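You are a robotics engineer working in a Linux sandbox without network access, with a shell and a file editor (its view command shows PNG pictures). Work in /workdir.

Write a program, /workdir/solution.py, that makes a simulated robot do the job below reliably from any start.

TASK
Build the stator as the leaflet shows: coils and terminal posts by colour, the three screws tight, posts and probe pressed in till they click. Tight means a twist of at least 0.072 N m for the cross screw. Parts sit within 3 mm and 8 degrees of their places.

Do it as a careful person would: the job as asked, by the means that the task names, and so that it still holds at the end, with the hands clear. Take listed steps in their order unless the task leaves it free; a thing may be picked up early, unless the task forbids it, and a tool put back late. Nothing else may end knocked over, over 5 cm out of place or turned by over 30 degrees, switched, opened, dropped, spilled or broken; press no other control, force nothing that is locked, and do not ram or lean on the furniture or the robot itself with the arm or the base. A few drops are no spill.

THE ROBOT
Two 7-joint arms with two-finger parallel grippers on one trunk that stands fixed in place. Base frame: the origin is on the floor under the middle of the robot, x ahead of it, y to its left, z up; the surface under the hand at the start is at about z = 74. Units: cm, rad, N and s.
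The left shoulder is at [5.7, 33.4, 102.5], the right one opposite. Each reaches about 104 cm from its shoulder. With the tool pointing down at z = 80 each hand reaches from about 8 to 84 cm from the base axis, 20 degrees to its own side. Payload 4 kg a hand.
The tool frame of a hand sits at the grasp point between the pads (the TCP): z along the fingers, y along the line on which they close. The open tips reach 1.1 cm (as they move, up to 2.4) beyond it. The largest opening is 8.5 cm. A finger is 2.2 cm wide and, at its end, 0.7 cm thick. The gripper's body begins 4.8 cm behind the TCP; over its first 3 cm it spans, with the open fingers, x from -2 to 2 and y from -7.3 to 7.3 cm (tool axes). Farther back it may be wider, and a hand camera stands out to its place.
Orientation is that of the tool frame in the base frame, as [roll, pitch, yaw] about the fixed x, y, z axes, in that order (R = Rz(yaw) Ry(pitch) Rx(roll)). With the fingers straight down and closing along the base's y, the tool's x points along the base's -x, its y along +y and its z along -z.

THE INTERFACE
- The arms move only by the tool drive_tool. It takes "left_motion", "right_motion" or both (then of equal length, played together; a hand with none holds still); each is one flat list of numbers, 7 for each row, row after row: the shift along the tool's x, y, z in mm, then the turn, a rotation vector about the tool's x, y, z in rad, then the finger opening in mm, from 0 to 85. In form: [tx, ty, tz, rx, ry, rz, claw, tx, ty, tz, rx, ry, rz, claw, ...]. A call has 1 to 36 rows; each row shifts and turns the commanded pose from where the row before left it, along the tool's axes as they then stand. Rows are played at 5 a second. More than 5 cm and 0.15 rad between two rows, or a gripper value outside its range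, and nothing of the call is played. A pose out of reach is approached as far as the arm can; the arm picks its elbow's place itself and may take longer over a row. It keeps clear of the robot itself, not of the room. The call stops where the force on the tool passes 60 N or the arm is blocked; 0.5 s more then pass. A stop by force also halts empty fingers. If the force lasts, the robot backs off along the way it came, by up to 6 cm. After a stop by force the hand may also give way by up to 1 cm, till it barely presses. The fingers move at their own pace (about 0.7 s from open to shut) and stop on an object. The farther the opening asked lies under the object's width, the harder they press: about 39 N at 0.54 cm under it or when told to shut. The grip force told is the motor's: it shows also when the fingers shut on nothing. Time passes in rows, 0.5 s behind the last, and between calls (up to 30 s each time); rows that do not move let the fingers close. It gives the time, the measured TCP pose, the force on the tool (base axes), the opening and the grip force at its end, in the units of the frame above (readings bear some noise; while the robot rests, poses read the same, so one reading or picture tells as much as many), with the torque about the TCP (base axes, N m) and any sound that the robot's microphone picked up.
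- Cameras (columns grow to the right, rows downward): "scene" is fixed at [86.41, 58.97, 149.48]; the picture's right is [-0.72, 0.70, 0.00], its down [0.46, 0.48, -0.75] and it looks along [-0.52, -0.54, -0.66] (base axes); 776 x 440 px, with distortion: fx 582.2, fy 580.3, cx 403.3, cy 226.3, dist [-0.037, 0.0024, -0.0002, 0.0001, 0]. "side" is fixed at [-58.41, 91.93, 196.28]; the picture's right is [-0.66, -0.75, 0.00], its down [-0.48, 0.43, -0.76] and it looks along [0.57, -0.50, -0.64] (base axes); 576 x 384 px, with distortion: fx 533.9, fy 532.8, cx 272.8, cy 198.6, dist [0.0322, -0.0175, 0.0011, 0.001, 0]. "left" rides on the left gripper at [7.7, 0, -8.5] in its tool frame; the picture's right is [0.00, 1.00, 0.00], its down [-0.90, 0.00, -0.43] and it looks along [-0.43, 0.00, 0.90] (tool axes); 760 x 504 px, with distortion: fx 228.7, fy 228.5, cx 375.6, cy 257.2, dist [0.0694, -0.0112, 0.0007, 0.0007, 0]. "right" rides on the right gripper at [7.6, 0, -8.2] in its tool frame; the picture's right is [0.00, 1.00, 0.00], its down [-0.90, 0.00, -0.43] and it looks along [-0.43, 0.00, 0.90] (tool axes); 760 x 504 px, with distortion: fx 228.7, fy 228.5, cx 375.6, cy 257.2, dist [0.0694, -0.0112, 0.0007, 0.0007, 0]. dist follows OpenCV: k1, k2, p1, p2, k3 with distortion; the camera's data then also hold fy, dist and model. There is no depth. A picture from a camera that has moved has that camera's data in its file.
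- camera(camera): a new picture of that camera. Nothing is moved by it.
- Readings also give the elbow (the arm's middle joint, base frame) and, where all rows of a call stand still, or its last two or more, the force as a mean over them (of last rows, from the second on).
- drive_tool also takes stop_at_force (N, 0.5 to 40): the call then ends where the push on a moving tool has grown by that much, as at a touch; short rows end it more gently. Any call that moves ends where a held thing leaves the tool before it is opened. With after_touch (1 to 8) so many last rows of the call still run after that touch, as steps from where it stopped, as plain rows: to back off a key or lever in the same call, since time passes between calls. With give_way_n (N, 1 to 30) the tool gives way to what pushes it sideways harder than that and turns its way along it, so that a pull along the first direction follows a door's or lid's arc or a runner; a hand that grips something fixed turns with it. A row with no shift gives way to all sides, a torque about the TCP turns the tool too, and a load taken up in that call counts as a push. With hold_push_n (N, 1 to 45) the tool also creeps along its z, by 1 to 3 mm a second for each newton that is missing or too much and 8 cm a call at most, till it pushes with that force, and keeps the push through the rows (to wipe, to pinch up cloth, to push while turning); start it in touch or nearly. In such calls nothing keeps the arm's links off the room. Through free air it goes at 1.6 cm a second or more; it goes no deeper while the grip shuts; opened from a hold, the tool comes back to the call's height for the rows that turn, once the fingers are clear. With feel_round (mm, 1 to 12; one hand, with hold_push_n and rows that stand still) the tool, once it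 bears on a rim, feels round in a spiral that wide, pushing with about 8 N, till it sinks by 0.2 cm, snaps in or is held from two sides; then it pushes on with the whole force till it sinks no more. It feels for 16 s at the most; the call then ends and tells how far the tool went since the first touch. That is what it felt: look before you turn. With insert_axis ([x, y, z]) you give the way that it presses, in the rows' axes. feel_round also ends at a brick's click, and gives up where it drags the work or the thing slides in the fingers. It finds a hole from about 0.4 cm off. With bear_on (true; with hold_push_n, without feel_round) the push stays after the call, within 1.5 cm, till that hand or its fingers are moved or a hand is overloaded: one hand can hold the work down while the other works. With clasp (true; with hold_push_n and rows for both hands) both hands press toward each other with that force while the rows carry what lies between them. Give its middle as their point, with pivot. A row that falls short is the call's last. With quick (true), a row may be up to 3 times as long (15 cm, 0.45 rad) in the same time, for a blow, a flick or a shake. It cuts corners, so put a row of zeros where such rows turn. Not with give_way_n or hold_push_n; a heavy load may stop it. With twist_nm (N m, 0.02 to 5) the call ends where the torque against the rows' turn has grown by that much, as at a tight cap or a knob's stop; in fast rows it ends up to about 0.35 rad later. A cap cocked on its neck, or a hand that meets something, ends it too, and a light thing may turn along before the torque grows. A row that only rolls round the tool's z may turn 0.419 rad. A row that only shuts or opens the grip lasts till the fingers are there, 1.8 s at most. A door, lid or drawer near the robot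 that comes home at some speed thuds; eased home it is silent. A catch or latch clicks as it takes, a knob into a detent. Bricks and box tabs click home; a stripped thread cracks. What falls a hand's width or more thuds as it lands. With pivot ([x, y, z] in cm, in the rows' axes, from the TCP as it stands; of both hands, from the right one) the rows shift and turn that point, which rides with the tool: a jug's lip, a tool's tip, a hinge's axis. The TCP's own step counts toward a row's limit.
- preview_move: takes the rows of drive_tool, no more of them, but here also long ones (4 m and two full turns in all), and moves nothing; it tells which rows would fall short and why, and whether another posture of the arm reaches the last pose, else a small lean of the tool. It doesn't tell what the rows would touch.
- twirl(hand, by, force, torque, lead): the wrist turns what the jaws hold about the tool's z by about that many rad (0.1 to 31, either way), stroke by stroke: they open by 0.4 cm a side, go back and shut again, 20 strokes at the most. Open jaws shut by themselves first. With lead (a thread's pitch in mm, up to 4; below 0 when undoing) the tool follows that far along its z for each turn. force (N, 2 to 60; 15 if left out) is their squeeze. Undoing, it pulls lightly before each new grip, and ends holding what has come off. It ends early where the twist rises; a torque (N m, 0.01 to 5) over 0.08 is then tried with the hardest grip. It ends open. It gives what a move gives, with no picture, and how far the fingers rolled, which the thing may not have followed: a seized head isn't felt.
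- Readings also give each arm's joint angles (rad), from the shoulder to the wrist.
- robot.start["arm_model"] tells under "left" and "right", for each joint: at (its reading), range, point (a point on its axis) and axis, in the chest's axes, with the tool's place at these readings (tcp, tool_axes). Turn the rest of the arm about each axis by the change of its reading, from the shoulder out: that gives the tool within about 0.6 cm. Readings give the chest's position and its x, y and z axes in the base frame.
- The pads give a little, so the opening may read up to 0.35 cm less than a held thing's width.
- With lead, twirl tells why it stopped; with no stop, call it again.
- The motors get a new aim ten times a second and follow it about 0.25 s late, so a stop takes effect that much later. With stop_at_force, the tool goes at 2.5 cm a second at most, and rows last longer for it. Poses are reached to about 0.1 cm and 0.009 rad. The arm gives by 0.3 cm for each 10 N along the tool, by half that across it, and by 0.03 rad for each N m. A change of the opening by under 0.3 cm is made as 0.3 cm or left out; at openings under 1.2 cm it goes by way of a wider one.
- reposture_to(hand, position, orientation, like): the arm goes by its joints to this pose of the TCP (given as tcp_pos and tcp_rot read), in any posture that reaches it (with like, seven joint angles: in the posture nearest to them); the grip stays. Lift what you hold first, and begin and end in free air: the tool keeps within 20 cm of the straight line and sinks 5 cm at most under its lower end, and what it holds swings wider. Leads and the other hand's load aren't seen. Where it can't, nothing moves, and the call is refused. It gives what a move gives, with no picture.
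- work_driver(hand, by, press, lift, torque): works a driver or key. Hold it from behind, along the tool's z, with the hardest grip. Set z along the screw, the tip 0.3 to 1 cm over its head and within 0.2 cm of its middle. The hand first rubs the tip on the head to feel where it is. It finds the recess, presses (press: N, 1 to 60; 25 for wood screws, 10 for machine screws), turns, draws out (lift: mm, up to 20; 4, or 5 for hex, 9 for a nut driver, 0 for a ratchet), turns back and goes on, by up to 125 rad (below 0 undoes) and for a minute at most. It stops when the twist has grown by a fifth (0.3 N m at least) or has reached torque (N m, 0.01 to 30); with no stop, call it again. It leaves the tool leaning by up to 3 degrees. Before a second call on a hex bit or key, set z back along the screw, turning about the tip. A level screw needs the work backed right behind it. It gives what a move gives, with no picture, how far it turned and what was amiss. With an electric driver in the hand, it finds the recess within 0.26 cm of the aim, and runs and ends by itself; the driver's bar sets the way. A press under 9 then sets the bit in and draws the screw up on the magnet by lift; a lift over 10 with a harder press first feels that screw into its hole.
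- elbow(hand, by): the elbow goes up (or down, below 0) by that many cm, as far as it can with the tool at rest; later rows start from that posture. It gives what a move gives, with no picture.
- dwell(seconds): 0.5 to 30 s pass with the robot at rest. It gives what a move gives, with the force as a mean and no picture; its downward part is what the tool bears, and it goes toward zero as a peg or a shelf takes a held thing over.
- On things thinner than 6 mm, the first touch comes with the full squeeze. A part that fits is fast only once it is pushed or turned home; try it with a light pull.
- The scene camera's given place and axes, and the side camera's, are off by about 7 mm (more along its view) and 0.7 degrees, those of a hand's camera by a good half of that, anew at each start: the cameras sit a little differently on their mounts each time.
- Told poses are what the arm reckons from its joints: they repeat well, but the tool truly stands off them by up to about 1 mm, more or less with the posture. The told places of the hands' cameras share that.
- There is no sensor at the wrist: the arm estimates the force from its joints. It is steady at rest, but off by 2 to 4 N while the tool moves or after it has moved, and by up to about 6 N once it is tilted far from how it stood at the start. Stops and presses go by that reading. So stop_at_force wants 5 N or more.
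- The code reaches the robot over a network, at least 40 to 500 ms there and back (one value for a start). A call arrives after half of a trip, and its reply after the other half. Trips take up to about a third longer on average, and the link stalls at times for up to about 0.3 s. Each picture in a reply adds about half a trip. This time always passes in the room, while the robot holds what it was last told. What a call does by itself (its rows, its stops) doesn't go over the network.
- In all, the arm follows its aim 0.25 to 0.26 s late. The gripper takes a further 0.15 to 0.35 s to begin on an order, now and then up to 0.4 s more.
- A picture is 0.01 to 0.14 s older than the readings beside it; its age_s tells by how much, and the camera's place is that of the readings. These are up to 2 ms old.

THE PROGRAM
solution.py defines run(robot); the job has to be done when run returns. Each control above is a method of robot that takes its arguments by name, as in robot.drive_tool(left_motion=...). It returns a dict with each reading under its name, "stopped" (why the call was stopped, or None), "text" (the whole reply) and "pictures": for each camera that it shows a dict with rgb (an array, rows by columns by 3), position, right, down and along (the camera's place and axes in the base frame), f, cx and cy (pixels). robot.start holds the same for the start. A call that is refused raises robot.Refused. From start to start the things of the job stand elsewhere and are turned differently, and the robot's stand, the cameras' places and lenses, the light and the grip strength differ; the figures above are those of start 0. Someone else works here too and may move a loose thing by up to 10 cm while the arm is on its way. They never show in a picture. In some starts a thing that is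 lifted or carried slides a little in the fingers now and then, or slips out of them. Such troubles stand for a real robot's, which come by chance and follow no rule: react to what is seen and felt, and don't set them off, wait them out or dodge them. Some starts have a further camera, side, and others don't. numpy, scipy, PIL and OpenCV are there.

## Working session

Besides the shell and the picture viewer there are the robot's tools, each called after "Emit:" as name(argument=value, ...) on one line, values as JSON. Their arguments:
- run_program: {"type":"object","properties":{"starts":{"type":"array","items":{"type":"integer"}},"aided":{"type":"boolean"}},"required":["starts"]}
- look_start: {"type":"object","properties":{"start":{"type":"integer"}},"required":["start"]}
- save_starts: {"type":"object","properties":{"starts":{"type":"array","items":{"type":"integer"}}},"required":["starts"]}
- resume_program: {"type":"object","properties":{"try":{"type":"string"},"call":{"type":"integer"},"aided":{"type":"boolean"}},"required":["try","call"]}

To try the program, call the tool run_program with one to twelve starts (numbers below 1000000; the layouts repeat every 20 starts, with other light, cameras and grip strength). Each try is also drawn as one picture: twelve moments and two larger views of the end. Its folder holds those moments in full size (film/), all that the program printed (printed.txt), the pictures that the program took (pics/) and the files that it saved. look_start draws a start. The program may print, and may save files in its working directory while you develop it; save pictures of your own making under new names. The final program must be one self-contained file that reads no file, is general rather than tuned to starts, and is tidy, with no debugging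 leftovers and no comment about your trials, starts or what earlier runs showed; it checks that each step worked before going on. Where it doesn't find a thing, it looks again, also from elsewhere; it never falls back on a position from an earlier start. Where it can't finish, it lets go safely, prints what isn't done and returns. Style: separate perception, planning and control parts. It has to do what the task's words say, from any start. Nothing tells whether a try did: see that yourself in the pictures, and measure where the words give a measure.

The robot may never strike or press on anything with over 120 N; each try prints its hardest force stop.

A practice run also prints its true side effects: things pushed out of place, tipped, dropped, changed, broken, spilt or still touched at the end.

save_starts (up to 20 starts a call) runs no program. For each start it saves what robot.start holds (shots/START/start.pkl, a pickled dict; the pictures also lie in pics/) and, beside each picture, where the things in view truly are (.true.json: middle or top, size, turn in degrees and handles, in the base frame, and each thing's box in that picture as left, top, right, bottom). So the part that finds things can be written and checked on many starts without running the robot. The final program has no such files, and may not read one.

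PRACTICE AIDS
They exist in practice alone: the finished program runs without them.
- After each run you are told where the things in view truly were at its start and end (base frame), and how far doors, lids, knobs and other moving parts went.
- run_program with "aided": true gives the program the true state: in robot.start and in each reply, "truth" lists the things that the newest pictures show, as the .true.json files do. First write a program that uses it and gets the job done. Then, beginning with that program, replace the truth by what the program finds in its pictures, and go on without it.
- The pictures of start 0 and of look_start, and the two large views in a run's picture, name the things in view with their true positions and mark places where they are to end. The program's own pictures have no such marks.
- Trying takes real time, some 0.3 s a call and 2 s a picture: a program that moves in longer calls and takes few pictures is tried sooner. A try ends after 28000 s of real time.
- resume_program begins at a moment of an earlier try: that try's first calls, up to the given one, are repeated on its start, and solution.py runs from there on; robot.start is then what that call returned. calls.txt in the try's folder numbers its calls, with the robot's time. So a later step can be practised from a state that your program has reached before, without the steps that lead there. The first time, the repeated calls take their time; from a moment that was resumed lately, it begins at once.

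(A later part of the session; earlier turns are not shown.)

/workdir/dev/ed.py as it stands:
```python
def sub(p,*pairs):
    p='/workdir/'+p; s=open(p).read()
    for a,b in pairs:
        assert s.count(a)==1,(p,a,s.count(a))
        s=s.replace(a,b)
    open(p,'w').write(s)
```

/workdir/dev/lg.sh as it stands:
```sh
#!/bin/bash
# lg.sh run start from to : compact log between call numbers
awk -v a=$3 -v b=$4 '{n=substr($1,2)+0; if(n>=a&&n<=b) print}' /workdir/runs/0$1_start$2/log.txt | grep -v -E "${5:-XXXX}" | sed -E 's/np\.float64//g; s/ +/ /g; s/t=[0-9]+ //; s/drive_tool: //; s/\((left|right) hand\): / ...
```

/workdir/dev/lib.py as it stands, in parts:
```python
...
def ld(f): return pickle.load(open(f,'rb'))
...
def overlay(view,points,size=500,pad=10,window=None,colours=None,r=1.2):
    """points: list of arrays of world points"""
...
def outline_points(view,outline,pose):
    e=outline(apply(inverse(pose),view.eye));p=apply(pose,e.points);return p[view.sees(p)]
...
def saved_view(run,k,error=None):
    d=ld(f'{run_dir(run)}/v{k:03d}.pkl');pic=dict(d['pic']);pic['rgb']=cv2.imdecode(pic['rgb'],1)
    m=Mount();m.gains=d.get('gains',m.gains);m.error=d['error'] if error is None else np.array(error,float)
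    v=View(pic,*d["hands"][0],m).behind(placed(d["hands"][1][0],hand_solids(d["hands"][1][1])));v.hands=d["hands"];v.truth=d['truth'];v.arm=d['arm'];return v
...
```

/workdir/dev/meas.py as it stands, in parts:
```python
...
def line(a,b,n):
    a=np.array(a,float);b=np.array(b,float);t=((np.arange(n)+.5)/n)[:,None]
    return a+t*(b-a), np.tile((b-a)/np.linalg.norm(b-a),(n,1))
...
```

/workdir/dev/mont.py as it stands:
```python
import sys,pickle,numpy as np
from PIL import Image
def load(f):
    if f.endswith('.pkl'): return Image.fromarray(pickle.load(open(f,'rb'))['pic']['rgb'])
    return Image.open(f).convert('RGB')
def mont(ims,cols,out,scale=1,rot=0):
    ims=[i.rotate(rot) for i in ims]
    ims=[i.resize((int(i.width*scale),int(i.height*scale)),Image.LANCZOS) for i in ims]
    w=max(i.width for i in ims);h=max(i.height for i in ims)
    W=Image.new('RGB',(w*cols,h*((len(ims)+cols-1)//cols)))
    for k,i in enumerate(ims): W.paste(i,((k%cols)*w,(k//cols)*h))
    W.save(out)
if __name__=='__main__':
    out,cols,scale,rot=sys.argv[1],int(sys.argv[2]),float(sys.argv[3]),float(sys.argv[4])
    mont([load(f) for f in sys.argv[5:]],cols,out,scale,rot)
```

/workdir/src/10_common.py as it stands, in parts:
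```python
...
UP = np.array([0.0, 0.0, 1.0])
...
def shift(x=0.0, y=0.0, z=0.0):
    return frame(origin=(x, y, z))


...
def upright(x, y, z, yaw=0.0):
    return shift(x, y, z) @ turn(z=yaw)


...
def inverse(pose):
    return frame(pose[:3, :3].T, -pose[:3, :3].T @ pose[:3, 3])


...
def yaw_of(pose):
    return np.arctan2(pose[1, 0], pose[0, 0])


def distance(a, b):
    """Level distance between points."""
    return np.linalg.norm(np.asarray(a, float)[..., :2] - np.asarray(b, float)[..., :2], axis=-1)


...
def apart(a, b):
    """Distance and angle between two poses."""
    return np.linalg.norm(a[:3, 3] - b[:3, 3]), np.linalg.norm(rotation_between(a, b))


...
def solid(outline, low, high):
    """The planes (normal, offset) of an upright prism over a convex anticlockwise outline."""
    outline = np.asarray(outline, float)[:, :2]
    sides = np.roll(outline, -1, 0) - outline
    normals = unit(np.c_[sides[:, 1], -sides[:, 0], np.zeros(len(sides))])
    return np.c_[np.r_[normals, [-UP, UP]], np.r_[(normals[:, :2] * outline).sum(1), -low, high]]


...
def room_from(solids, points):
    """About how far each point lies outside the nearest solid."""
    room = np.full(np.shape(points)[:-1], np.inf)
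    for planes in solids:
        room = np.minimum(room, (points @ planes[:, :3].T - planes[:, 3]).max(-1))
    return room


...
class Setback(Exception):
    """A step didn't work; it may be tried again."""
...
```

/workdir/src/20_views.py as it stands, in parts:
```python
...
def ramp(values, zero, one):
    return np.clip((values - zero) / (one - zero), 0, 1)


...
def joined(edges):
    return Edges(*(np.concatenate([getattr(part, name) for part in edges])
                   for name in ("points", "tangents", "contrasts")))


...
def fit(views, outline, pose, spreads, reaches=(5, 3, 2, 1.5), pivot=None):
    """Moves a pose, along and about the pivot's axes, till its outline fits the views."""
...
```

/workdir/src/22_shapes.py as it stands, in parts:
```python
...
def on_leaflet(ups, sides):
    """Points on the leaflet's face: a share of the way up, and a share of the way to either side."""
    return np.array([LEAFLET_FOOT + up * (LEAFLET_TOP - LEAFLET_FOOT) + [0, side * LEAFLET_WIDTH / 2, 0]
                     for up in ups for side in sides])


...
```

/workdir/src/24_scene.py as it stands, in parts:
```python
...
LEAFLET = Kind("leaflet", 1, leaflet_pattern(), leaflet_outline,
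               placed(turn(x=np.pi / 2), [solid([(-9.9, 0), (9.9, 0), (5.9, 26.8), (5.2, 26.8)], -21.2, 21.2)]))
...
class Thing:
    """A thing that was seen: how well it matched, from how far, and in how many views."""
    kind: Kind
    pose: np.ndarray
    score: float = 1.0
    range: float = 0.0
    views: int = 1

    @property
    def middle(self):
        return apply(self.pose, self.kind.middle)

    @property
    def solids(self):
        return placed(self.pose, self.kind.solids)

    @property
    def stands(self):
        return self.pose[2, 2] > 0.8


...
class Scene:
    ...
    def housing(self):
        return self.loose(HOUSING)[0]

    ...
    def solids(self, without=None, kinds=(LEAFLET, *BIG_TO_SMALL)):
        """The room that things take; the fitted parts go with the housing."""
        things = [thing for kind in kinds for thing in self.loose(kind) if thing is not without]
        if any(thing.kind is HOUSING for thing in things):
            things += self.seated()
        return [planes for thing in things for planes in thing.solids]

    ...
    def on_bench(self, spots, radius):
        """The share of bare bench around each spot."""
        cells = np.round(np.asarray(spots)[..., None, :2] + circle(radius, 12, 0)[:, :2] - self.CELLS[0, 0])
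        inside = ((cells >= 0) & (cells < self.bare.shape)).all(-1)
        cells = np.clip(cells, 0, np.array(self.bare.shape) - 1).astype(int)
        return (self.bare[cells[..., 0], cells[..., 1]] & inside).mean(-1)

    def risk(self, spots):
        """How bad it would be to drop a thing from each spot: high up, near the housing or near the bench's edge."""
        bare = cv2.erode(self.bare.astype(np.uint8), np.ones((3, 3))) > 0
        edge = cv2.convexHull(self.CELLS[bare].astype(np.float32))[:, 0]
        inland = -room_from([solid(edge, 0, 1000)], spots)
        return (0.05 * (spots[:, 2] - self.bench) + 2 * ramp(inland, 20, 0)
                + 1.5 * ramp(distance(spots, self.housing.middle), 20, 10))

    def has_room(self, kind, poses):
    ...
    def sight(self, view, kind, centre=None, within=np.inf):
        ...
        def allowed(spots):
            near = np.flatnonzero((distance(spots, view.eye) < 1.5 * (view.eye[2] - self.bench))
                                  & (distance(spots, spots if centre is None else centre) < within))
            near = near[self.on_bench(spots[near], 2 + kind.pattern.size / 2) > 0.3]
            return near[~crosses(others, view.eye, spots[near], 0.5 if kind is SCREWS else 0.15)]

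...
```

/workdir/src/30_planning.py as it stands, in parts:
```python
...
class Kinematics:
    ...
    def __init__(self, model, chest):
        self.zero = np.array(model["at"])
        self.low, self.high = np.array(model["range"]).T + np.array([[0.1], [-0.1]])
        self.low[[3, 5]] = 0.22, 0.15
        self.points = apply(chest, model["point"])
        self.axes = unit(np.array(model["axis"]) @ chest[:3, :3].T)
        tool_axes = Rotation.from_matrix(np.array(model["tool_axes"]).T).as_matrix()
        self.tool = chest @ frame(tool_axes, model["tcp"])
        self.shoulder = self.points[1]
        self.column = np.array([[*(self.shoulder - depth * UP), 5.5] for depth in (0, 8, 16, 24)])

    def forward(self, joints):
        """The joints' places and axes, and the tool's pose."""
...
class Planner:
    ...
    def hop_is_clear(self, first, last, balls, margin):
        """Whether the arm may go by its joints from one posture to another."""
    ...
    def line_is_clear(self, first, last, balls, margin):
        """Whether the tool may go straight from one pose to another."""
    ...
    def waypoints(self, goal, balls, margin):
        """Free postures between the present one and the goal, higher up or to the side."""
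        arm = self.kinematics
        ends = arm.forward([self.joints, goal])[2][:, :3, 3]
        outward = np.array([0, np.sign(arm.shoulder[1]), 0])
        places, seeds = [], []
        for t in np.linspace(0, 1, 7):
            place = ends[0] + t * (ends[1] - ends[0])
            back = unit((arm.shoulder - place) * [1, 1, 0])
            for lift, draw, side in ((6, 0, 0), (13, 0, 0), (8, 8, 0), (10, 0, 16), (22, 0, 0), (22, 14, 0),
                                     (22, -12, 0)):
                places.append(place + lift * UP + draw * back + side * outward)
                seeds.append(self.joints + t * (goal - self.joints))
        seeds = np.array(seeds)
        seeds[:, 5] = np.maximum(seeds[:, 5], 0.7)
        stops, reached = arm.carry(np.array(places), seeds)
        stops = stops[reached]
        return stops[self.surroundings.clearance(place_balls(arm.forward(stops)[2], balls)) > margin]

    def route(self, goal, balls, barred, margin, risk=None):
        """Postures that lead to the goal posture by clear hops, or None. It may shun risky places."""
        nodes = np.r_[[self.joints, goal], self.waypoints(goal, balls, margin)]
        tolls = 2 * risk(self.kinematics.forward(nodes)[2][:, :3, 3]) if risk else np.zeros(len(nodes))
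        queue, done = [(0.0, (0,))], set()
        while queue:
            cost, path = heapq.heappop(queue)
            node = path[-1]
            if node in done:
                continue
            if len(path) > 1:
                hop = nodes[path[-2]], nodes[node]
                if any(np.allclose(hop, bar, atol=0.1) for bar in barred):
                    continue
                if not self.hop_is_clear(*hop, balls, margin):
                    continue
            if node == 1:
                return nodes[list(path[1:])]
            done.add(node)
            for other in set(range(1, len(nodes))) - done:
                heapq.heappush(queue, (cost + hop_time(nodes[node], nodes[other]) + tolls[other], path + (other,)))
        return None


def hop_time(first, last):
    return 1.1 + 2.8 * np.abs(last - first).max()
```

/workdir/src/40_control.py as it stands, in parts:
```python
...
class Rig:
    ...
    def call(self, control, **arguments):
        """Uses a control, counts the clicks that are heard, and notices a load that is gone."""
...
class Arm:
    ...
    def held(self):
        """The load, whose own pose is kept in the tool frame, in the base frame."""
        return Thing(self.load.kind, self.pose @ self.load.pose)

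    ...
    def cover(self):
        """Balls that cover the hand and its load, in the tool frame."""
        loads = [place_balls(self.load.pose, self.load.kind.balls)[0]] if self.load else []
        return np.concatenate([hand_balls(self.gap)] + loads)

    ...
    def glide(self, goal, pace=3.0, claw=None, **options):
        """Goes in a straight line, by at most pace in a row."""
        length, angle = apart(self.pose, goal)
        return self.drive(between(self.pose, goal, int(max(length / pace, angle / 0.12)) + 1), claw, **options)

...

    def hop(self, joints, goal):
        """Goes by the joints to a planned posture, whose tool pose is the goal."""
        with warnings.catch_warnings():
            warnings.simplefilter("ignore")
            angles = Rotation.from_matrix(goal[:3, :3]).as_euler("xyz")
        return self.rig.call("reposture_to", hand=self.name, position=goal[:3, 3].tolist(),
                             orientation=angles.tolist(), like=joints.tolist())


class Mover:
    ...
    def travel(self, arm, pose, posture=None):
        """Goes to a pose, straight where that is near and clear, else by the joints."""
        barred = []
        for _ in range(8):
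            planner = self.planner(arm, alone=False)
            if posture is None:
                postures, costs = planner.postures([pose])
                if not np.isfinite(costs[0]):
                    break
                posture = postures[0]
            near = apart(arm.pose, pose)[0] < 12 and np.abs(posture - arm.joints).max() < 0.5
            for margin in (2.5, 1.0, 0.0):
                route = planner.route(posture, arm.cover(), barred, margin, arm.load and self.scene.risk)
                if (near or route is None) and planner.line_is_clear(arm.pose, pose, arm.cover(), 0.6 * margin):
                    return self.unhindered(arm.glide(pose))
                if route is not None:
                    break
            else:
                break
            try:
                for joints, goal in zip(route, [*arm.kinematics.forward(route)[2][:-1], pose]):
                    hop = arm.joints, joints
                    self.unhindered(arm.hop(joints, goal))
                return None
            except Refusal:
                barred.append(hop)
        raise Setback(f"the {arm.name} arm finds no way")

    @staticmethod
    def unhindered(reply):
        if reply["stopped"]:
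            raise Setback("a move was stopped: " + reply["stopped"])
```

View /workdir/tmp/m.png

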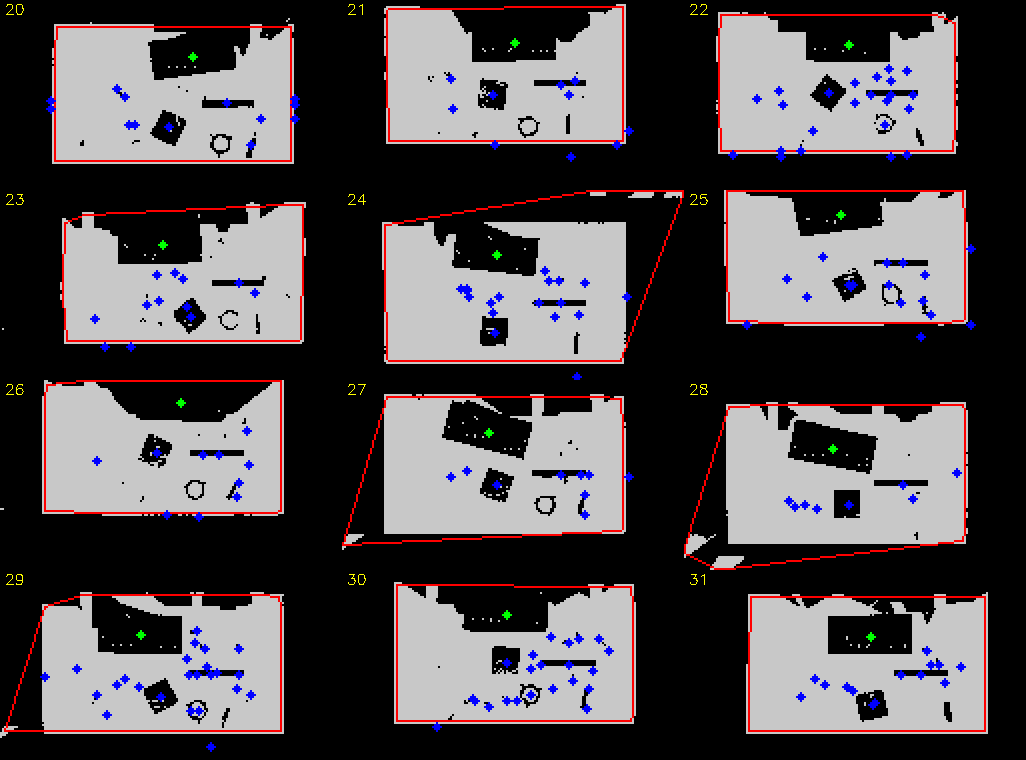

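```bash
cd /workdir && cp -r src tmp/src_run38 && cat > dev/e1.py <<'E'
from ed import sub
# ---- scene
sub('src/24_scene.py',
('''    def risk(self, spots):
        """How bad it would be to drop a thing from each spot: high up, near the housing or near the bench's edge."""
        bare = cv2.erode(self.bare.astype(np.uint8), np.ones((3, 3))) > 0
        edge = cv2.convexHull(self.CELLS[bare].astype(np.float32))[:, 0]
        inland = -room_from([solid(edge, 0, 1000)], spots)
        return (0.05 * (spots[:, 2] - self.bench) + 2 * ramp(inland, 20, 0)
                + 1.5 * ramp(distance(spots, self.housing.middle), 20, 10))
''','''    def inland(self, spots):
        """How far spots lie from the edge of the bench, which is the biggest bare patch."""
        patches = cv2.connectedComponents(cv2.erode(self.bare.astype(np.uint8), np.ones((3, 3))))[1]
        cells = self.CELLS[patches == np.bincount(patches[patches > 0], minlength=1).argmax()]
        return 1 - room_from([solid(cv2.convexHull(cells.astype(np.float32))[:, 0], 0, 1000)], spots)

    def risk(self, spots):
        """How bad it would be to drop a thing from each spot: high up, or near the edge, housing or leaflet."""
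        height, floor = spots[:, 2] - self.bench, spots * [1, 1, 0] + (self.bench + 0.1) * UP
        spread = 9 + 0.8 * height
        return (0.05 * height + 2.5 * ramp(self.inland(spots) / spread, 1.1, 0)
                + 2 * ramp(distance(spots, self.housing.middle), 17, 7)
                + 0.8 * ramp(room_from(self.solids(kinds=[LEAFLET]), floor) / spread, 0.9, 0))
'''),
('''            near = near[self.on_bench(spots[near], 2 + kind.pattern.size / 2) > 0.3]
''','''            near = near[(self.on_bench(spots[near], 2 + kind.pattern.size / 2) > 0.3) & (self.inland(spots[near]) > 1)]
'''),
('''    range: float = 0.0
    views: int = 1
''','''    range: float = 0.0
    views: int = 1
    tried: tuple = ()
'''),
('''    """A thing that was seen: how well it matched, from how far, and in how many views."""''',
 '''    """A thing that was seen: how well it matched, from how far and in how many views; and grasps tried in vain."""'''),
)
# ---- planning
sub('src/30_planning.py',
('''        self.low[[3, 5]] = 0.22, 0.15
''','''        self.low[[3, 5]], self.high[0] = (0.22, 0.15), 1.22
'''),
('''            for lift, draw, side in ((6, 0, 0), (13, 0, 0), (8, 8, 0), (10, 0, 16), (22, 0, 0), (22, 14, 0),
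                                     (22, -12, 0)):
''','''            for lift, draw, side in ((0, 0, 0), (3, 0, 0), (1, 9, 0), (1, -9, 0), (1, -17, 0), (7, 0, 0), (13, 0, 0),
                                     (8, 8, 0), (10, 0, 16), (22, 0, 0), (22, 14, 0), (22, -12, 0)):
'''),
('''    def route(self, goal, balls, barred, margin, risk=None):
        """Postures that lead to the goal posture by clear hops, or None. It may shun risky places."""
        nodes = np.r_[[self.joints, goal], self.waypoints(goal, balls, margin)]
        tolls = 2 * risk(self.kinematics.forward(nodes)[2][:, :3, 3]) if risk else np.zeros(len(nodes))
        queue, done = [(0.0, (0,))], set()
        while queue:
            cost, path = heapq.heappop(queue)
            node = path[-1]
            if node in done:
                continue
            if len(path) > 1:
                hop = nodes[path[-2]], nodes[node]
                if any(np.allclose(hop, bar, atol=0.1) for bar in barred):
                    continue
                if not self.hop_is_clear(*hop, balls, margin):
                    continue
            if node == 1:
                return nodes[list(path[1:])]
            done.add(node)
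            for other in set(range(1, len(nodes))) - done:
                heapq.heappush(queue, (cost + hop_time(nodes[node], nodes[other]) + tolls[other], path + (other,)))
        return None


def hop_time(first, last):
    return 1.1 + 2.8 * np.abs(last - first).max()
''','''    def hop_costs(self, first, lasts, risk):
        """The time that hops take, weighed by the risk of the places that they pass, if that is given."""
        times = 1.1 + 2.8 * np.abs(lasts - first).max(1)
        if risk is None:
            return times
        joints = np.linspace(first, lasts, 5).reshape(-1, 7)
        return times * (0.2 + risk(self.kinematics.forward(joints)[2][:, :3, 3]).reshape(5, -1).mean(0))

    def route(self, goal, balls, margin, risk=None):
        """Postures that lead to the goal posture by clear hops, or None."""
        nodes = np.r_[[self.joints, goal], self.waypoints(goal, balls, margin)]
        queue, done = [(0.0, (0,))], set()
        while queue:
            cost, path = heapq.heappop(queue)
            node = path[-1]
            if node in done or len(path) > 1 and not self.hop_is_clear(nodes[path[-2]], nodes[node], balls, margin):
                continue
            if node == 1:
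                return nodes[list(path[1:])]
            done.add(node)
            for other, more in enumerate(self.hop_costs(nodes[node], nodes, risk)):
                if other not in done:
                    heapq.heappush(queue, (cost + more, path + (other,)))
        return None
'''))
# ---- control
sub('src/40_control.py',
('''    def hop(self, joints, goal):
        """Goes by the joints to a planned posture, whose tool pose is the goal."""
        with warnings.catch_warnings():
            warnings.simplefilter("ignore")
            angles = Rotation.from_matrix(goal[:3, :3]).as_euler("xyz")
        return self.rig.call("reposture_to", hand=self.name, position=goal[:3, 3].tolist(),
                             orientation=angles.tolist(), like=joints.tolist())
''','''    def hop(self, joints, goal=None, halvings=4):
        """Goes by the joints to a planned posture. A way that is refused is halved, and short bits are driven."""
        goal = self.kinematics.forward(joints)[2][0] if goal is None else goal
        with warnings.catch_warnings():
            warnings.simplefilter("ignore")
            angles = Rotation.from_matrix(goal[:3, :3]).as_euler("xyz")
        try:
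            return self.rig.call("reposture_to", hand=self.name, position=goal[:3, 3].tolist(),
                                 orientation=angles.tolist(), like=joints.tolist())
        except Refusal:
            if not halvings or np.abs(joints - self.joints).max() < 0.3:
                return self.glide(goal, stop_at_force=15)
        reply = self.hop((self.joints + joints) / 2, halvings=halvings - 1)
        return reply if reply["stopped"] else self.hop(joints, goal, halvings - 1)
'''),
('''        barred = []
        for _ in range(8):
            planner = self.planner(arm, alone=False)
            if posture is None:
                postures, costs = planner.postures([pose])
                if not np.isfinite(costs[0]):
                    break
                posture = postures[0]
            near = apart(arm.pose, pose)[0] < 12 and np.abs(posture - arm.joints).max() < 0.5
            for margin in (2.5, 1.0, 0.0):
                route = planner.route(posture, arm.cover(), barred, margin, arm.load and self.scene.risk)
                if (near or route is None) and planner.line_is_clear(arm.pose, pose, arm.cover(), 0.6 * margin):
                    return self.unhindered(arm.glide(pose))
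                if route is not None:
                    break
            else:
                break
            try:
                for joints, goal in zip(route, [*arm.kinematics.forward(route)[2][:-1], pose]):
                    hop = arm.joints, joints
                    self.unhindered(arm.hop(joints, goal))
                return None
            except Refusal:
                barred.append(hop)
        raise Setback(f"the {arm.name} arm finds no way")

    @staticmethod
    def unhindered(reply):
        if reply["stopped"]:
            raise Setback("a move was stopped: " + reply["stopped"])
''','''        planner = self.planner(arm, alone=False)
        if posture is None:
            (posture,), (cost,) = planner.postures([pose])
            if not np.isfinite(cost):
                raise Setback("a place is out of reach")
        near = apart(arm.pose, pose)[0] < 12 and np.abs(posture - arm.joints).max() < 0.5
        for margin in (1.5 if arm.load else 2.5, 0.8, 0.0):
            route = planner.route(posture, arm.cover(), margin, arm.load and self.scene.risk)
            if (near or route is None) and planner.line_is_clear(arm.pose, pose, arm.cover(), 0.6 * margin):
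                self.unhindered(arm.glide(pose))
                break
            if route is not None:
                for joints in route[:-1]:
                    self.unhindered(arm.hop(joints))
                self.unhindered(arm.hop(posture, pose))
                break
        if apart(arm.pose, pose)[0] > 1.5:
            raise Setback(f"the {arm.name} arm finds no way")

    def skim(self, arm, spots):
        """Takes the load straight and level to the first of some spots that has a clear way."""
        planner = self.planner(arm, alone=False)
        for spot in spots:
            goal = shift(*(spot - arm.held.middle)[:2]) @ arm.pose
            if planner.line_is_clear(arm.pose, goal, arm.cover(), 1.0):
                self.unhindered(arm.glide(goal))
                break

    @staticmethod
    def unhindered(reply):
        if reply["stopped"]:
            raise Setback("a move was stopped: " + reply["stopped"])
'''))
E
cd dev && PYTHONPATH=. python e1.py && sed -n 140,351p ../src/20_views.py
```

```text
def brightened(rgb):
    """The picture, smoothed, and made brighter if the bench looks dim."""
    image = cv2.GaussianBlur(rgb.astype(np.float32), (0, 0), 0.5)
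    pixels = image[::6, ::6].reshape(-1, 3)
    bench = pixels[(np.abs(greenness(pixels) - 0.2) < 0.1) & (pixels.argmax(1) == 1), 1]
    return image * float(np.clip(175 / np.median(bench), 1, 1.5)) if len(bench) > 500 else image


def material_maps(image):
    hue, saturation, value = cv2.split(cv2.cvtColor(image, cv2.COLOR_RGB2HSV))
    green = greenness(image)

    def hued(middle, half):
        return ramp(np.abs((hue - middle + 180) % 360 - 180), half + 8, half) * ramp(value, 35, 65)

    vivid = ramp(saturation, 0.25, 0.42)
    bench = (ramp(np.abs(hue - 135), 60, 45) * ramp(green, 0.06, 0.12) * ramp(green, 0.42, 0.34)
             * ramp(value, 50, 80))
    grey = ramp(saturation, 0.3, 0.18) * ramp(green, 0.12, 0.06)
    glaring = hued(62, 16) * ramp(saturation, 0.15, 0.25) * ramp(value, 215, 240)
    return {"red": hued(358, 10) * vivid, "yellow": np.maximum(hued(52, 9) * vivid, glaring),
            "blue": hued(214, 14) * vivid,
            "green": hued(130, 16) * ramp(green, 0.32, 0.42), "copper": hued(22, 11) * vivid,
            "brass": np.maximum(hued(48, 18) * ramp(saturation, 0.1, 0.25), 0.4 * grey), "bench": bench, "grey": grey,
            "pale": ramp(value, 160, 205) * grey, "dark": ramp(value, 150, 115) * (1 - bench),
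            "steel": ramp(saturation, 0.3, 0.2) * ramp(green, 0.15, 0.08)}


@dataclass
class Pattern:
    """Groups of points on a part with the material that shows there; a search starts at the anchors."""
    anchor: str
    anchors: np.ndarray
    marks: list
    yaws: int = 36

    @property
    def size(self):
        return max(np.abs(points[:, :2]).max() for _, points in self.marks)


def agreement(views, pattern, places, floor):
    """How well a pattern fits at each place (x, y, yaw) on a floor, from 0 to 1."""
    cos, sin = np.cos(places[:, 2:]), np.sin(places[:, 2:])
    logs = []
    for material, points in pattern.marks:
        x, y, z = np.transpose(points)
        spots = np.stack(np.broadcast_arrays(
            places[:, :1] + cos * x - sin * y, places[:, 1:2] + sin * x + cos * y, floor + z), -1)
        seen = matched = 0
        for view in views:
            pixels = view.project(spots)
            clear = 1.0 * view.sample(view.clear, pixels) * ((pixels > 0) & (pixels < view.size)).all(-1)
            seen, matched = seen + clear, matched + clear * view.shows(material, pixels)
        values = (matched + 0.3 * np.maximum(1 - seen, 0)) / np.maximum(seen, 1)
        logs.append(np.log(0.04 + 0.96 * values.mean(1)))
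    return np.exp(np.mean(logs, 0))


def climb(views, pattern, place, floor, stride=0.4):
    """The best place near a given one, with its agreement."""
    moves = np.array(list(itertools.product((0, -1, 1), repeat=3)), float)
    moves[:, 2] /= pattern.size
    while True:
        places = place + stride * moves
        scores = agreement(views, pattern, places, floor)
        best = np.argmax(scores)
        if scores[best] > scores[0] + 1e-3:
            place = places[best]
        elif stride > 0.06:
            stride /= 2
        else:
            return scores[0], place


def search(view, pattern, floor, allowed, most=1):
    """The best places of a pattern in a view, as (agreement, pose), best first."""
    rows, columns = np.nonzero(view.material(pattern.anchor) * view.clear > 127)
    spots = view.on_plane(np.c_[columns, rows], floor + pattern.anchors[0, 2])
    spots = spots[allowed(spots)]
    if not len(spots):
        return []
    for cell in (0.35, 0.5, 0.7, 1.0, 1.4, 2.0, 2.8):
        _, groups, counts = np.unique(np.floor(spots[:, :2] / cell), axis=0, return_inverse=True,
                                      return_counts=True)
        if len(counts) * len(pattern.anchors) <= 350:
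            break
    spots = np.c_[[np.bincount(groups.ravel(), spots[:, k]) / counts for k in (0, 1)]].T
    yaws = np.arange(pattern.yaws) * 2 * np.pi / pattern.yaws
    places = np.concatenate([np.c_[spots - apply(turn(z=yaw), anchor)[:2], np.full(len(spots), yaw)]
                             for yaw in yaws for anchor in pattern.anchors])
    scores = agreement([view], pattern, places, floor)
    climbed = []
    for _ in range(4 + 3 * most):
        best = np.argmax(scores)
        if scores[best] < 0.15:
            break
        climbed.append(climb([view], pattern, places[best], floor))
        scores[(distance(places, places[best]) < pattern.size / 3)
               & (np.abs(wrap(places[:, 2] - places[best, 2])) < 0.6)] = 0
    found = []
    for score, (x, y, yaw) in sorted(climbed, key=lambda pair: -pair[0]):
        if all(distance((x, y), pose[:3, 3]) > 0.7 * pattern.size for _, pose in found):
            found.append((score, upright(x, y, floor, yaw)))
    return found[:most]


@dataclass
class Edges:
    """Points on edges. Seen along its tangent, each has its material on the left."""
    points: np.ndarray
    tangents: np.ndarray
    contrasts: np.ndarray

    def __getitem__(self, chosen):
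        return Edges(self.points[chosen], self.tangents[chosen], self.contrasts[chosen])

    def moved(self, pose):
        return Edges(apply(pose, self.points), self.tangents @ pose[:3, :3].T, self.contrasts)


def joined(edges):
    return Edges(*(np.concatenate([getattr(part, name) for part in edges])
                   for name in ("points", "tangents", "contrasts")))


def arc(material, centre, radius, count, first=0.0, last=2 * np.pi):
    angles = first + (np.arange(count) + 0.5) / count * (last - first)
    return Edges(centre + polar(radius, angles), polar(np.sign(last - first), angles + np.pi / 2),
                 np.tile(CONTRASTS[material], (count, 1)))


def line(material, first, last, count):
    first, last = np.asarray(first, float), np.asarray(last, float)
    return Edges(first + (np.arange(count)[:, None] + 0.5) / count * (last - first),
                 np.tile(unit(last - first), (count, 1)), np.tile(CONTRASTS[material], (count, 1)))


def find_edges(view, pixels, normals, contrasts, reach):
    """How far along each normal the likeliest edge lies, in pixels, and how sure that is."""
    offsets = np.arange(-reach - 1, reach + 1.01, 0.5)
    profiles = view.sample(view.image, pixels[:, None] + offsets[:, None] * normals[:, None], cv2.INTER_CUBIC)
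    drops = profiles[:, :-2] - profiles[:, 2:]
    response = np.where(contrasts.any(1)[:, None], (drops * contrasts[:, None]).sum(2),
                        0.6 * np.linalg.norm(drops, axis=2))
    middle, offsets = response[:, 1:-1], offsets[2:-2]
    peaks = np.maximum(middle, 0) * (middle >= response[:, :-2]) * (middle >= response[:, 2:])
    best = np.argmax(peaks * np.exp(-0.5 * (offsets / reach) ** 2), 1)
    rows = np.arange(len(best))
    before, at, after = (response[rows, best + k] for k in range(3))
    fraction = np.clip(0.5 * (before - after) / np.minimum(before - 2 * at + after, -1e-6), -1, 1)
    return offsets[best] + 0.5 * fraction, ramp(peaks[rows, best], 3, 16)


def refine(sightings, spreads, reaches, first=0.0):
    """Finds the numbers that lay outlines onto the edges in pictures.

    A sighting is (view, outline, placing, hidden): placing maps the numbers to the outline's pose in the
    camera's frame, and hidden says whether hands can hide it. Spreads tell how far from zero the numbers
    may be, and first where to begin. Gives the numbers, the share of edge points that then fit, and
    how sure each number is.
    """
    spreads = np.asarray(spreads, float)
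    free = np.flatnonzero(spreads)
    numbers, share, sureness = np.zeros(len(spreads)) + first, 0.0, spreads.copy()
    for reach in reaches:
        slopes, offsets, weights = [], [], []
        for view, outline, placing, hidden in sightings:
            pose = placing(numbers)
            edges = outline(inverse(pose)[:3, 3])
            if hidden:
                edges = edges[view.sees(apply(view.camera @ pose, edges.points), 0.04)]
            if not len(edges.points):
                continue
            pixels = view.pixels(apply(pose, edges.points))
            tangents = unit(view.pixels(apply(pose, edges.points + 0.01 * edges.tangents)) - pixels)
            normals = tangents[:, ::-1] * [-1, 1]
            nudged = [view.pixels(apply(placing(numbers + 1e-4 * np.eye(len(numbers))[k]), edges.points))
                      for k in free]
            slopes.append(((np.array(nudged) - pixels) * normals).sum(2).T / 1e-4)
            offset, weight = find_edges(view, pixels, normals, edges.contrasts, reach)
            offsets.append(offset)
            weights.append(weight)
        if sum(map(len, offsets)) < 6:
            return numbers, 0.0, spreads
        slopes, offsets, weights = map(np.concatenate, (slopes, offsets, weights))
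        prior, change = np.diag((0.7 / spreads[free]) ** 2), np.zeros(len(free))
        for scale in np.geomspace(reach, 0.15 + 0.15 * reach, 8):
            robust = weights / (1 + ((offsets - slopes @ change) / scale) ** 2)
            system = slopes.T @ (slopes * robust[:, None]) + prior
            change = np.linalg.solve(system, slopes.T @ (robust * offsets) - prior @ numbers[free])
        numbers[free] += change
        share = np.mean(weights * (np.abs(offsets - slopes @ change) < 0.9))
        sureness[free] = 0.7 * np.sqrt(np.diag(np.linalg.inv(system)))
    return numbers, share, sureness


@dataclass
class Fit:
    pose: np.ndarray
    share: float
    sureness: np.ndarray


def fit(views, outline, pose, spreads, reaches=(5, 3, 2, 1.5), pivot=None):
    """Moves a pose, along and about the pivot's axes, till its outline fits the views."""
    pivot = shift(*pose[:3, 3]) if pivot is None else pivot
    rest = inverse(pivot) @ pose
    sightings = [(view, outline, lambda six, lead=inverse(view.camera) @ pivot: lead @ step(six) @ rest, True)
                 for view in views]
    six, share, sureness = refine(sightings, spreads, reaches)
    return Fit(pivot @ step(six) @ rest, share, sureness)
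```

```bash
cd /workdir && grep -n "def leaflet_" -A22 src/22_shapes.py | head -60; W=170 dev/lg.sh 38 22 200 300 "truth|housing|in hand" | head -50
```

```text
166:def leaflet_outline(eye):
167-    corners = on_leaflet((0, 0.5), (1, -1))[[2, 0, 1, 3]]
168-    return joined([line("grey", corners[k], corners[k + 1], count) for k, count in enumerate((8, 20, 8))])
169-
170-
171-def pads_outline(gap):
172-    tip, half = fingertip(gap), gap / 2 + 0.03
173-    corners = [((1.1, half + 0.12, tip - 0.373), (1.1, half + 0.55, tip - 0.373), 4),
174-               ((1.1, half + 0.637, tip - 0.6), (1.1, half + 0.637, tip - 1.15), 5),
175-               ((-0.6, half, tip), (0.6, half, tip), 6),
176-               ((-1.11, half, tip - 3.5), (-1.11, half, tip - 0.8), 14)]
177-    mirror = np.array([1, -1, 1])
178-    edges = joined([line("dark", last, first, count) for first, last, count in corners]
179-                   + [line("dark", mirror * first, mirror * last, count) for first, last, count in corners])
180-    return lambda eye: edges
181-
182-
183-def grid(xs, ys, z):
184-    return np.array([(x, y, z) for x in xs for y in ys], float)
185-
186-
187-def circle(radius, count, z):
188-    return polar(radius, np.arange(count) * 2 * np.pi / count, z)
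--
289:def leaflet_pattern():
290-    across = np.linspace(-0.9, 0.9, 7)
291-    marks = [("pale", on_leaflet((0.04,), across)), ("bench", on_leaflet((0,), across) - [1.3, 0, 0])]
292-    for side in (-1, 1):
293-        marks += [("pale", on_leaflet((0.05, 0.2, 0.4), (0.94 * side,))),
294-                  ("bench", on_leaflet((0.02, 0.06), (1.08 * side,)))]
295-    return Pattern("pale", marks[0][1], marks)
[200 v37] pick blue coil left [33.29 26.56 76.95] 0.96 [0.39 0.01 2.77 0. ]
[204 v37] gripped True -0.01 2.75 [ 0.5 1.5 -1.7]
[206 v37] LOST in reposture_to blue coil [49.97 31.83 94.04] [1.73, 3.92]
[206 v37] SETBACK blue coils the blue coil has got away
[209 v38] searched blue coil [54. 28. 73.94] [(array([32.33, 36.82, 77.01]), (0.98)), (array([79.26, 32.32, 75.39]), (0.72))]
[214 v40] pick blue coil left [32.65 37.05 76.95] 0.97 [0.4 0.01 2.77 0. ]
[219 v40] gripped True 0.01 2.75 [0.6 1.9 0.1]
[222 v40] LOST in reposture_to blue coil [60.39 19.68 89.61] [1.73, 3.87]
[222 v40] SETBACK blue coils the blue coil has got away
[225 v41] searched blue coil [54. 14. 73.94] [(array([79.26, 32.32, 75.39]), (0.72)), (array([75.93, 30.34, 76.94]), (0.64))]
[231 v43] pick blue coil left [78.19 28.5 75.41] 0.6 [4.71 1.55 2.77 0. ]
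[235 v44] NOT THERE blue coil [78.19 28.5 75.41]
[239 v45] pick blue coil left [79.55 32.68 75.33] 0.82 [0.47 0.08 3.45 0.31]
[242 v45] stopped in row 4 the force on the tool changed by as much as was asked | 
[242 v45] gripped False 3.56 5.57 [2.5 2.9 2. ]
[245 v45] SETBACK blue coils the blue coil couldn't be gripped
[253 v47] pick blue coil left [79.54 32.72 75.37] 0.85 [0.06 0. 3.45 0.42]
[256 v47] stopped in row 3 the force on the tool changed by as much as was asked | 
[256 v47] gripped False 3.36 5.52 [2. 3. 0.9]
[259 v47] SETBACK blue coils the blue coil couldn't be gripped
[267 v49] pick blue coil left [79.57 32.7 75.33] 0.85 [0.06 0.01 3.45 0.42]
[270 v49] stopped in row 3 the force on the tool changed by as much as was asked | 
[270 v49] gripped False 3.33 5.52 [2.8 1.8 0.1]
[273 v49] SETBACK blue coils the blue coil couldn't be gripped
[281 v51] pick blue coil left [79.57 32.66 75.34] 0.85 [0.04 0.01 3.45 0.31]
[284 v51] stopped in row 3 the force on the tool changed by as much as was asked | 
[284 v51] gripped False 3.56 5.52 [1.1 3.5 1.1]
[287 v51] SETBACK blue coils the blue coil couldn't be gripped
[295 v53] pick blue coil left [79.57 32.68 75.33] 0.85 [0.02 0.01 3.45 0.31]
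[298 v53] stopped in row 3 the force on the tool changed by as much as was asked | 
[298 v53] gripped False 3.62 5.52 [1.8 0.9 0.9]
```

```bash
cd /workdir && grep -n "def on_leaflet" -A6 src/22_shapes.py && cat > dev/t48.py <<'E'
from lib import *
for s in range(20,32):
    run=f'/workdir/runs/038_start{s}'
    fs=sorted(glob.glob(run+'/cp_*.pkl'),key=lambda f:int(f.split('cp_')[1][:-4])); st=ld(fs[0])
    L=[t for t in st['things'] if t['kind']=='leaflet'][0]['pose']
    vs=[saved_view(run,k) for k in range(1,9)]
    for k,v in enumerate(vs): v.mount.error=st['arms'][k//4]['error']; v.mount.gains=st['arms'][k//4]['gains']
    T=None
    for k in range(1,60):
        try: d=ld(f'{run}/v{k:03d}.pkl')
        except: break
        T=T or next((t for t in d['truth'] if 'leaf' in t['name']),None)
    if s==20: print(T)
    if not T: continue
    c=np.array(T['centre']); ty=np.radians(T['yaw']) if 'yaw' in T else 0
    def err(p): 
        y=(yaw_of(p)-ty+np.pi/4)%(np.pi/2)-np.pi/4
        return np.round([*(inverse(upright(*c[:2],74,yaw_of(p)-y))@p)[:2,3],np.degrees(y)],2)
    P=shift(z=st['bench']-L[2,3])@L
    f=fit(vs,leaflet_outline,P,[1,1,0,0,0,.05],(4,3,2))
    print(s,round(st['bench'],2),err(L),err(f.pose),round(f.share,2))
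E
cd dev && python t48.py
```

```text
283:def on_leaflet(ups, sides):
284-    """Points on the leaflet's face: a share of the way up, and a share of the way to either side."""
285-    return np.array([LEAFLET_FOOT + up * (LEAFLET_TOP - LEAFLET_FOOT) + [0, side * LEAFLET_WIDTH / 2, 0]
286-                     for up in ups for side in sides])
287-
288-
289-def leaflet_pattern():
{'name': 'leaflet', 'centre': [77.1, -10.7, 87.3], 'size': [42.0, 19.3, 26.5], 'yaw': -82.0, 'tilt': 0, 'foot_top_z': [74.0, 100.5]}
20 73.99 [-0.69  0.15 -0.13] [-0.27  0.4  -0.04] 0.1
21 73.97 [-0.62 -0.21  0.43] [-0.06  0.08  0.14] 0.14
22 73.94 [-0.35  0.29  0.71] [0.03 0.32 0.3 ] 0.12
23 74.23 [ 0.51 -0.9   2.06] [ 0.69 -0.5   2.06] 0.09
24 74.05 [-0.25  0.24  0.26] [-0.24  0.    0.17] 0.08
25 74.07 [-0.36 -0.04 -0.3 ] [0.16 0.14 0.36] 0.21
26 74.01 [-0.41 -0.43  0.21] [-0.01 -0.39  0.37] 0.15
27 74.04 [-0.54 -0.33 -0.35] [-0.26  0.23 -0.15] 0.1
28 74.01 [-0.09  0.03 -0.1 ] [-0.08  0.36 -0.18] 0.15
29 74.08 [-0.33  0.01  0.04] [-0.17 -0.01 -0.22] 0.1
30 74.09 [-0.31  0.12  0.4 ] [-0.09  0.38  0.45] 0.14
31 74.12 [-0.55 -0.22 -0.49] [-0.36 -0.13 -0.39] 0.11
```

```bash
cd /workdir && W=170 dev/lg.sh 38 24 317 420 "truth|housing|in hand|REFUSED" | head -16; cat > dev/t49.py <<'E'
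from lib import *
ims=[]
for s,ks in ((24,(2,60,62)),(23,(2,6,7))):
    run=f'/workdir/runs/038_start{s}'
    fs=sorted(glob.glob(run+'/cp_*.pkl'),key=lambda f:int(f.split('cp_')[1][:-4])); st=ld(fs[0])
    L=[t for t in st['things'] if t['kind']=='leaflet'][0]['pose']
    for k in ks:
        v=saved_view(run,k); a=st['arms'][v.arm=='right']; v.mount.error=a['error']; v.mount.gains=a['gains']
        ims.append(overlay(v,[outline_points(v,leaflet_outline,L)],500,window=(0,0,760,504)))
Image.fromarray(np.vstack([np.hstack([np.array(i) for i in ims[j:j+3]]) for j in (0,3)])).save('/workdir/tmp/m.png')
E
cd dev && python t49.py
```

```text
[317 v56] LOST in reposture_to screw [ 49.97 -21.48 87.24] [3.31, 0.0]
[317 v56] SETBACK screw 1 the screw has got away
[320 v57] searched screw [ 54. -28. 74.05] [(array([46.24, 0.95, 74.34]), (1.0)), (array([48.69, 1.64, 74.33]), (0.95))]
[322 v58] searched screw [ 54. -14. 74.05] [(array([46.24, 0.95, 74.34]), (1.0)), (array([48.69, 1.64, 74.33]), (0.95)), (array([ 64.43, -14.11, 74.38]), (0.88))]
[328 v60] pick screw left [48.77 1.25 74.38] 0.88 [0.4 0. 0.42 0.99]
[331 v61] pick screw left [45.86 0.23 74.38] 0.81 [0.82 0.01 0.86 0. ]
[336 v61] stopped in row 10 the force on the tool changed by as much as was asked | 
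[337 v61] gripped True -0.12 0.87 [-1.5 1.2 3.1]
[343 v61] stopped in row 11 the force on the tool changed by as much as was asked | 
[343 v61] put down -0.13 [34.04 -8.93 74.25]
[349 v62] pick screw left [33.99 -9.11 74.38] 0.84 [0.1 0.03 0.42 0.99]
[353 v62] stopped in row 10 the force on the tool changed by as much as was asked | 
[354 v62] gripped True -0.11 0.42 [-0.8 -0.4 0.1]
[361 v62] taker gap 0.87 [1.8 3.1 0. ] [-0.4 -2.5 1.5]
[371 v63] stopped in row 13 the force on the tool changed by as much as was asked | 
[371 v63] inserted [-0.11 -0.03 0.1 ] [-3.5 -1.8 -0.8]
```

View /workdir/tmp/m.png

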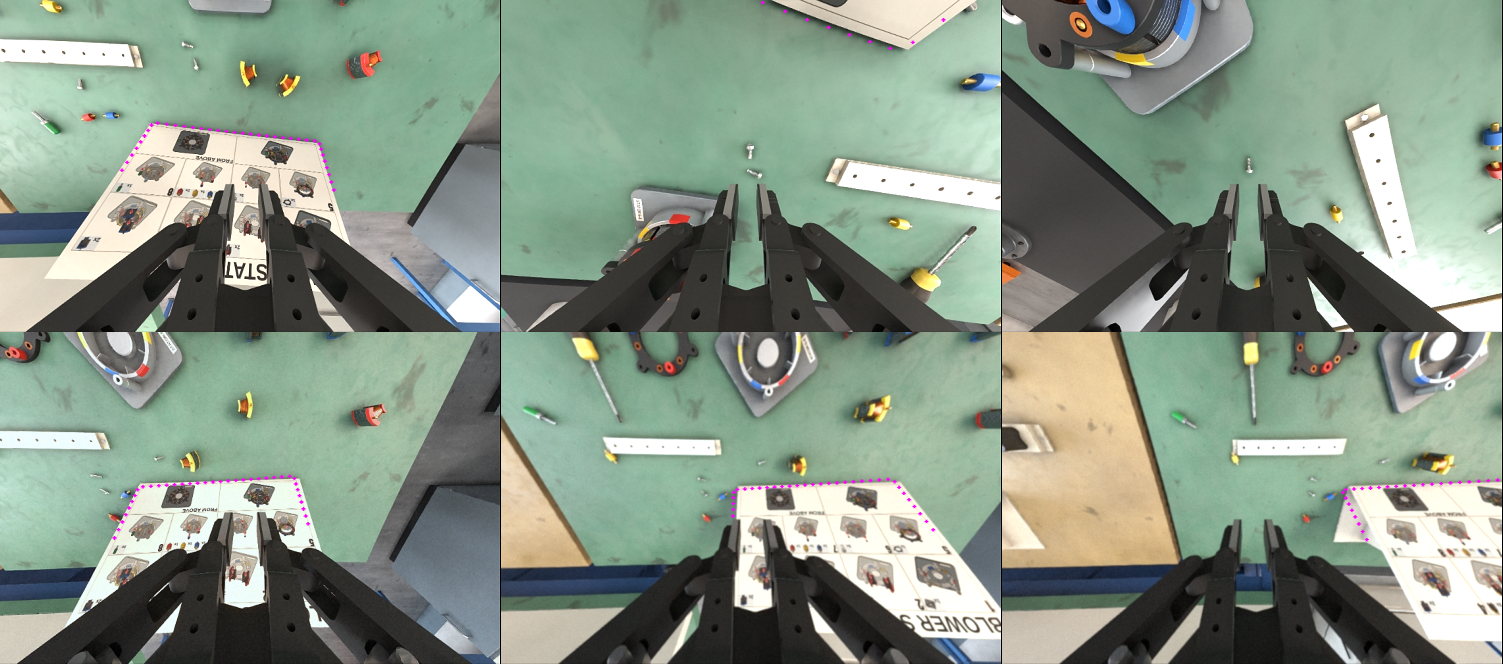

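```bash
cd /workdir && cat > dev/t48.py <<'E'
from lib import *
def mk(mat,rev):
    def o(eye):
        corners = on_leaflet((0, 0.5), (1, -1))[[2, 0, 1, 3]]
        if rev: corners=corners[::-1]
        return joined([line(mat, corners[k], corners[k + 1], count) for k, count in enumerate((8, 30, 8))])
    return o
for s in range(20,32):
    run=f'/workdir/runs/038_start{s}'
    fs=sorted(glob.glob(run+'/cp_*.pkl'),key=lambda f:int(f.split('cp_')[1][:-4])); st=ld(fs[0])
    L=[t for t in st['things'] if t['kind']=='leaflet'][0]['pose']
    vs=[saved_view(run,k) for k in range(1,9)]
    for k,v in enumerate(vs): v.mount.error=st['arms'][k//4]['error']; v.mount.gains=st['arms'][k//4]['gains']
    T=None
    for k in range(1,60):
        try: d=ld(f'{run}/v{k:03d}.pkl')
        except: break
        T=T or next((t for t in d['truth'] if 'leaf' in t['name']),None)
    if not T: continue
    c=np.array(T['centre']); ty=np.radians(T['yaw']) if 'yaw' in T else 0
    def err(p): 
        y=(yaw_of(p)-ty+np.pi/4)%(np.pi/2)-np.pi/4
        return np.round([*(inverse(upright(*c[:2],74,yaw_of(p)-y))@p)[:2,3],np.degrees(y)],2)
    P=shift(z=st['bench']-L[2,3])@L
    out=[]
    for o in (mk('pale',0),mk('pale',1),mk('grey',1)):
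        f=fit(vs,o,P,[1,1,0,0,0,.05],(8,5,3,2)); out+=[err(f.pose),round(f.share,2)]
    print(s,*out)
E
cd dev && python t48.py
```

```text
20 [ 0.06 -0.25 -0.18] 0.64 [ 0.08 -0.59  1.51] 0.19 [0.57 0.26 1.78] 0.01
21 [ 0.37 -0.42  0.24] 0.7 [-0.15  0.32  0.29] 0.62 [ 0.32 -0.72 -0.12] 0.02
22 [0.38 0.22 0.3 ] 0.75 [0.92 0.69 0.37] 0.51 [ 1.26 -0.61  0.47] 0.02
23 [ 0.34  0.34 -0.36] 0.65 [ 0.71 -0.55  2.3 ] 0.29 [ 1.06 -0.6  -0.42] 0.07
24 [ 0.18 -0.21 -0.54] 0.37 [ 0.81 -0.1  -0.  ] 0.26 [0.67 0.08 1.02] 0.0
25 [0.63 0.38 0.39] 0.8 [-0.07 -0.78  0.26] 0.43 [ 0.2 -0.9  2.1] 0.01
26 [ 0.5  -0.81  0.07] 0.81 [-0.29  0.43  0.18] 0.38 [0.56 0.04 1.59] 0.01
27 [ 0.1  -0.12 -0.54] 0.6 [ 0.32  0.67 -0.97] 0.22 [ 0.63 -1.56 -3.96] 0.01
28 [ 0.14  0.02 -0.37] 0.43 [ 0.75  0.34 -0.15] 0.23 [ 1.1   0.63 -2.39] 0.0
29 [ 0.09  0.26 -0.17] 0.47 [ 0.68 -0.07  0.42] 0.19 [ 0.88 -0.29  0.42] 0.01
30 [0.29 0.43 0.54] 0.68 [ 0.32 -0.46  2.47] 0.25 [ 0.11 -0.19 -0.46] 0.01
31 [-0.02  0.03 -0.18] 0.77 [-0.63 -0.84 -0.49] 0.28 [-0.24 -0.18 -1.06] 0.0
```

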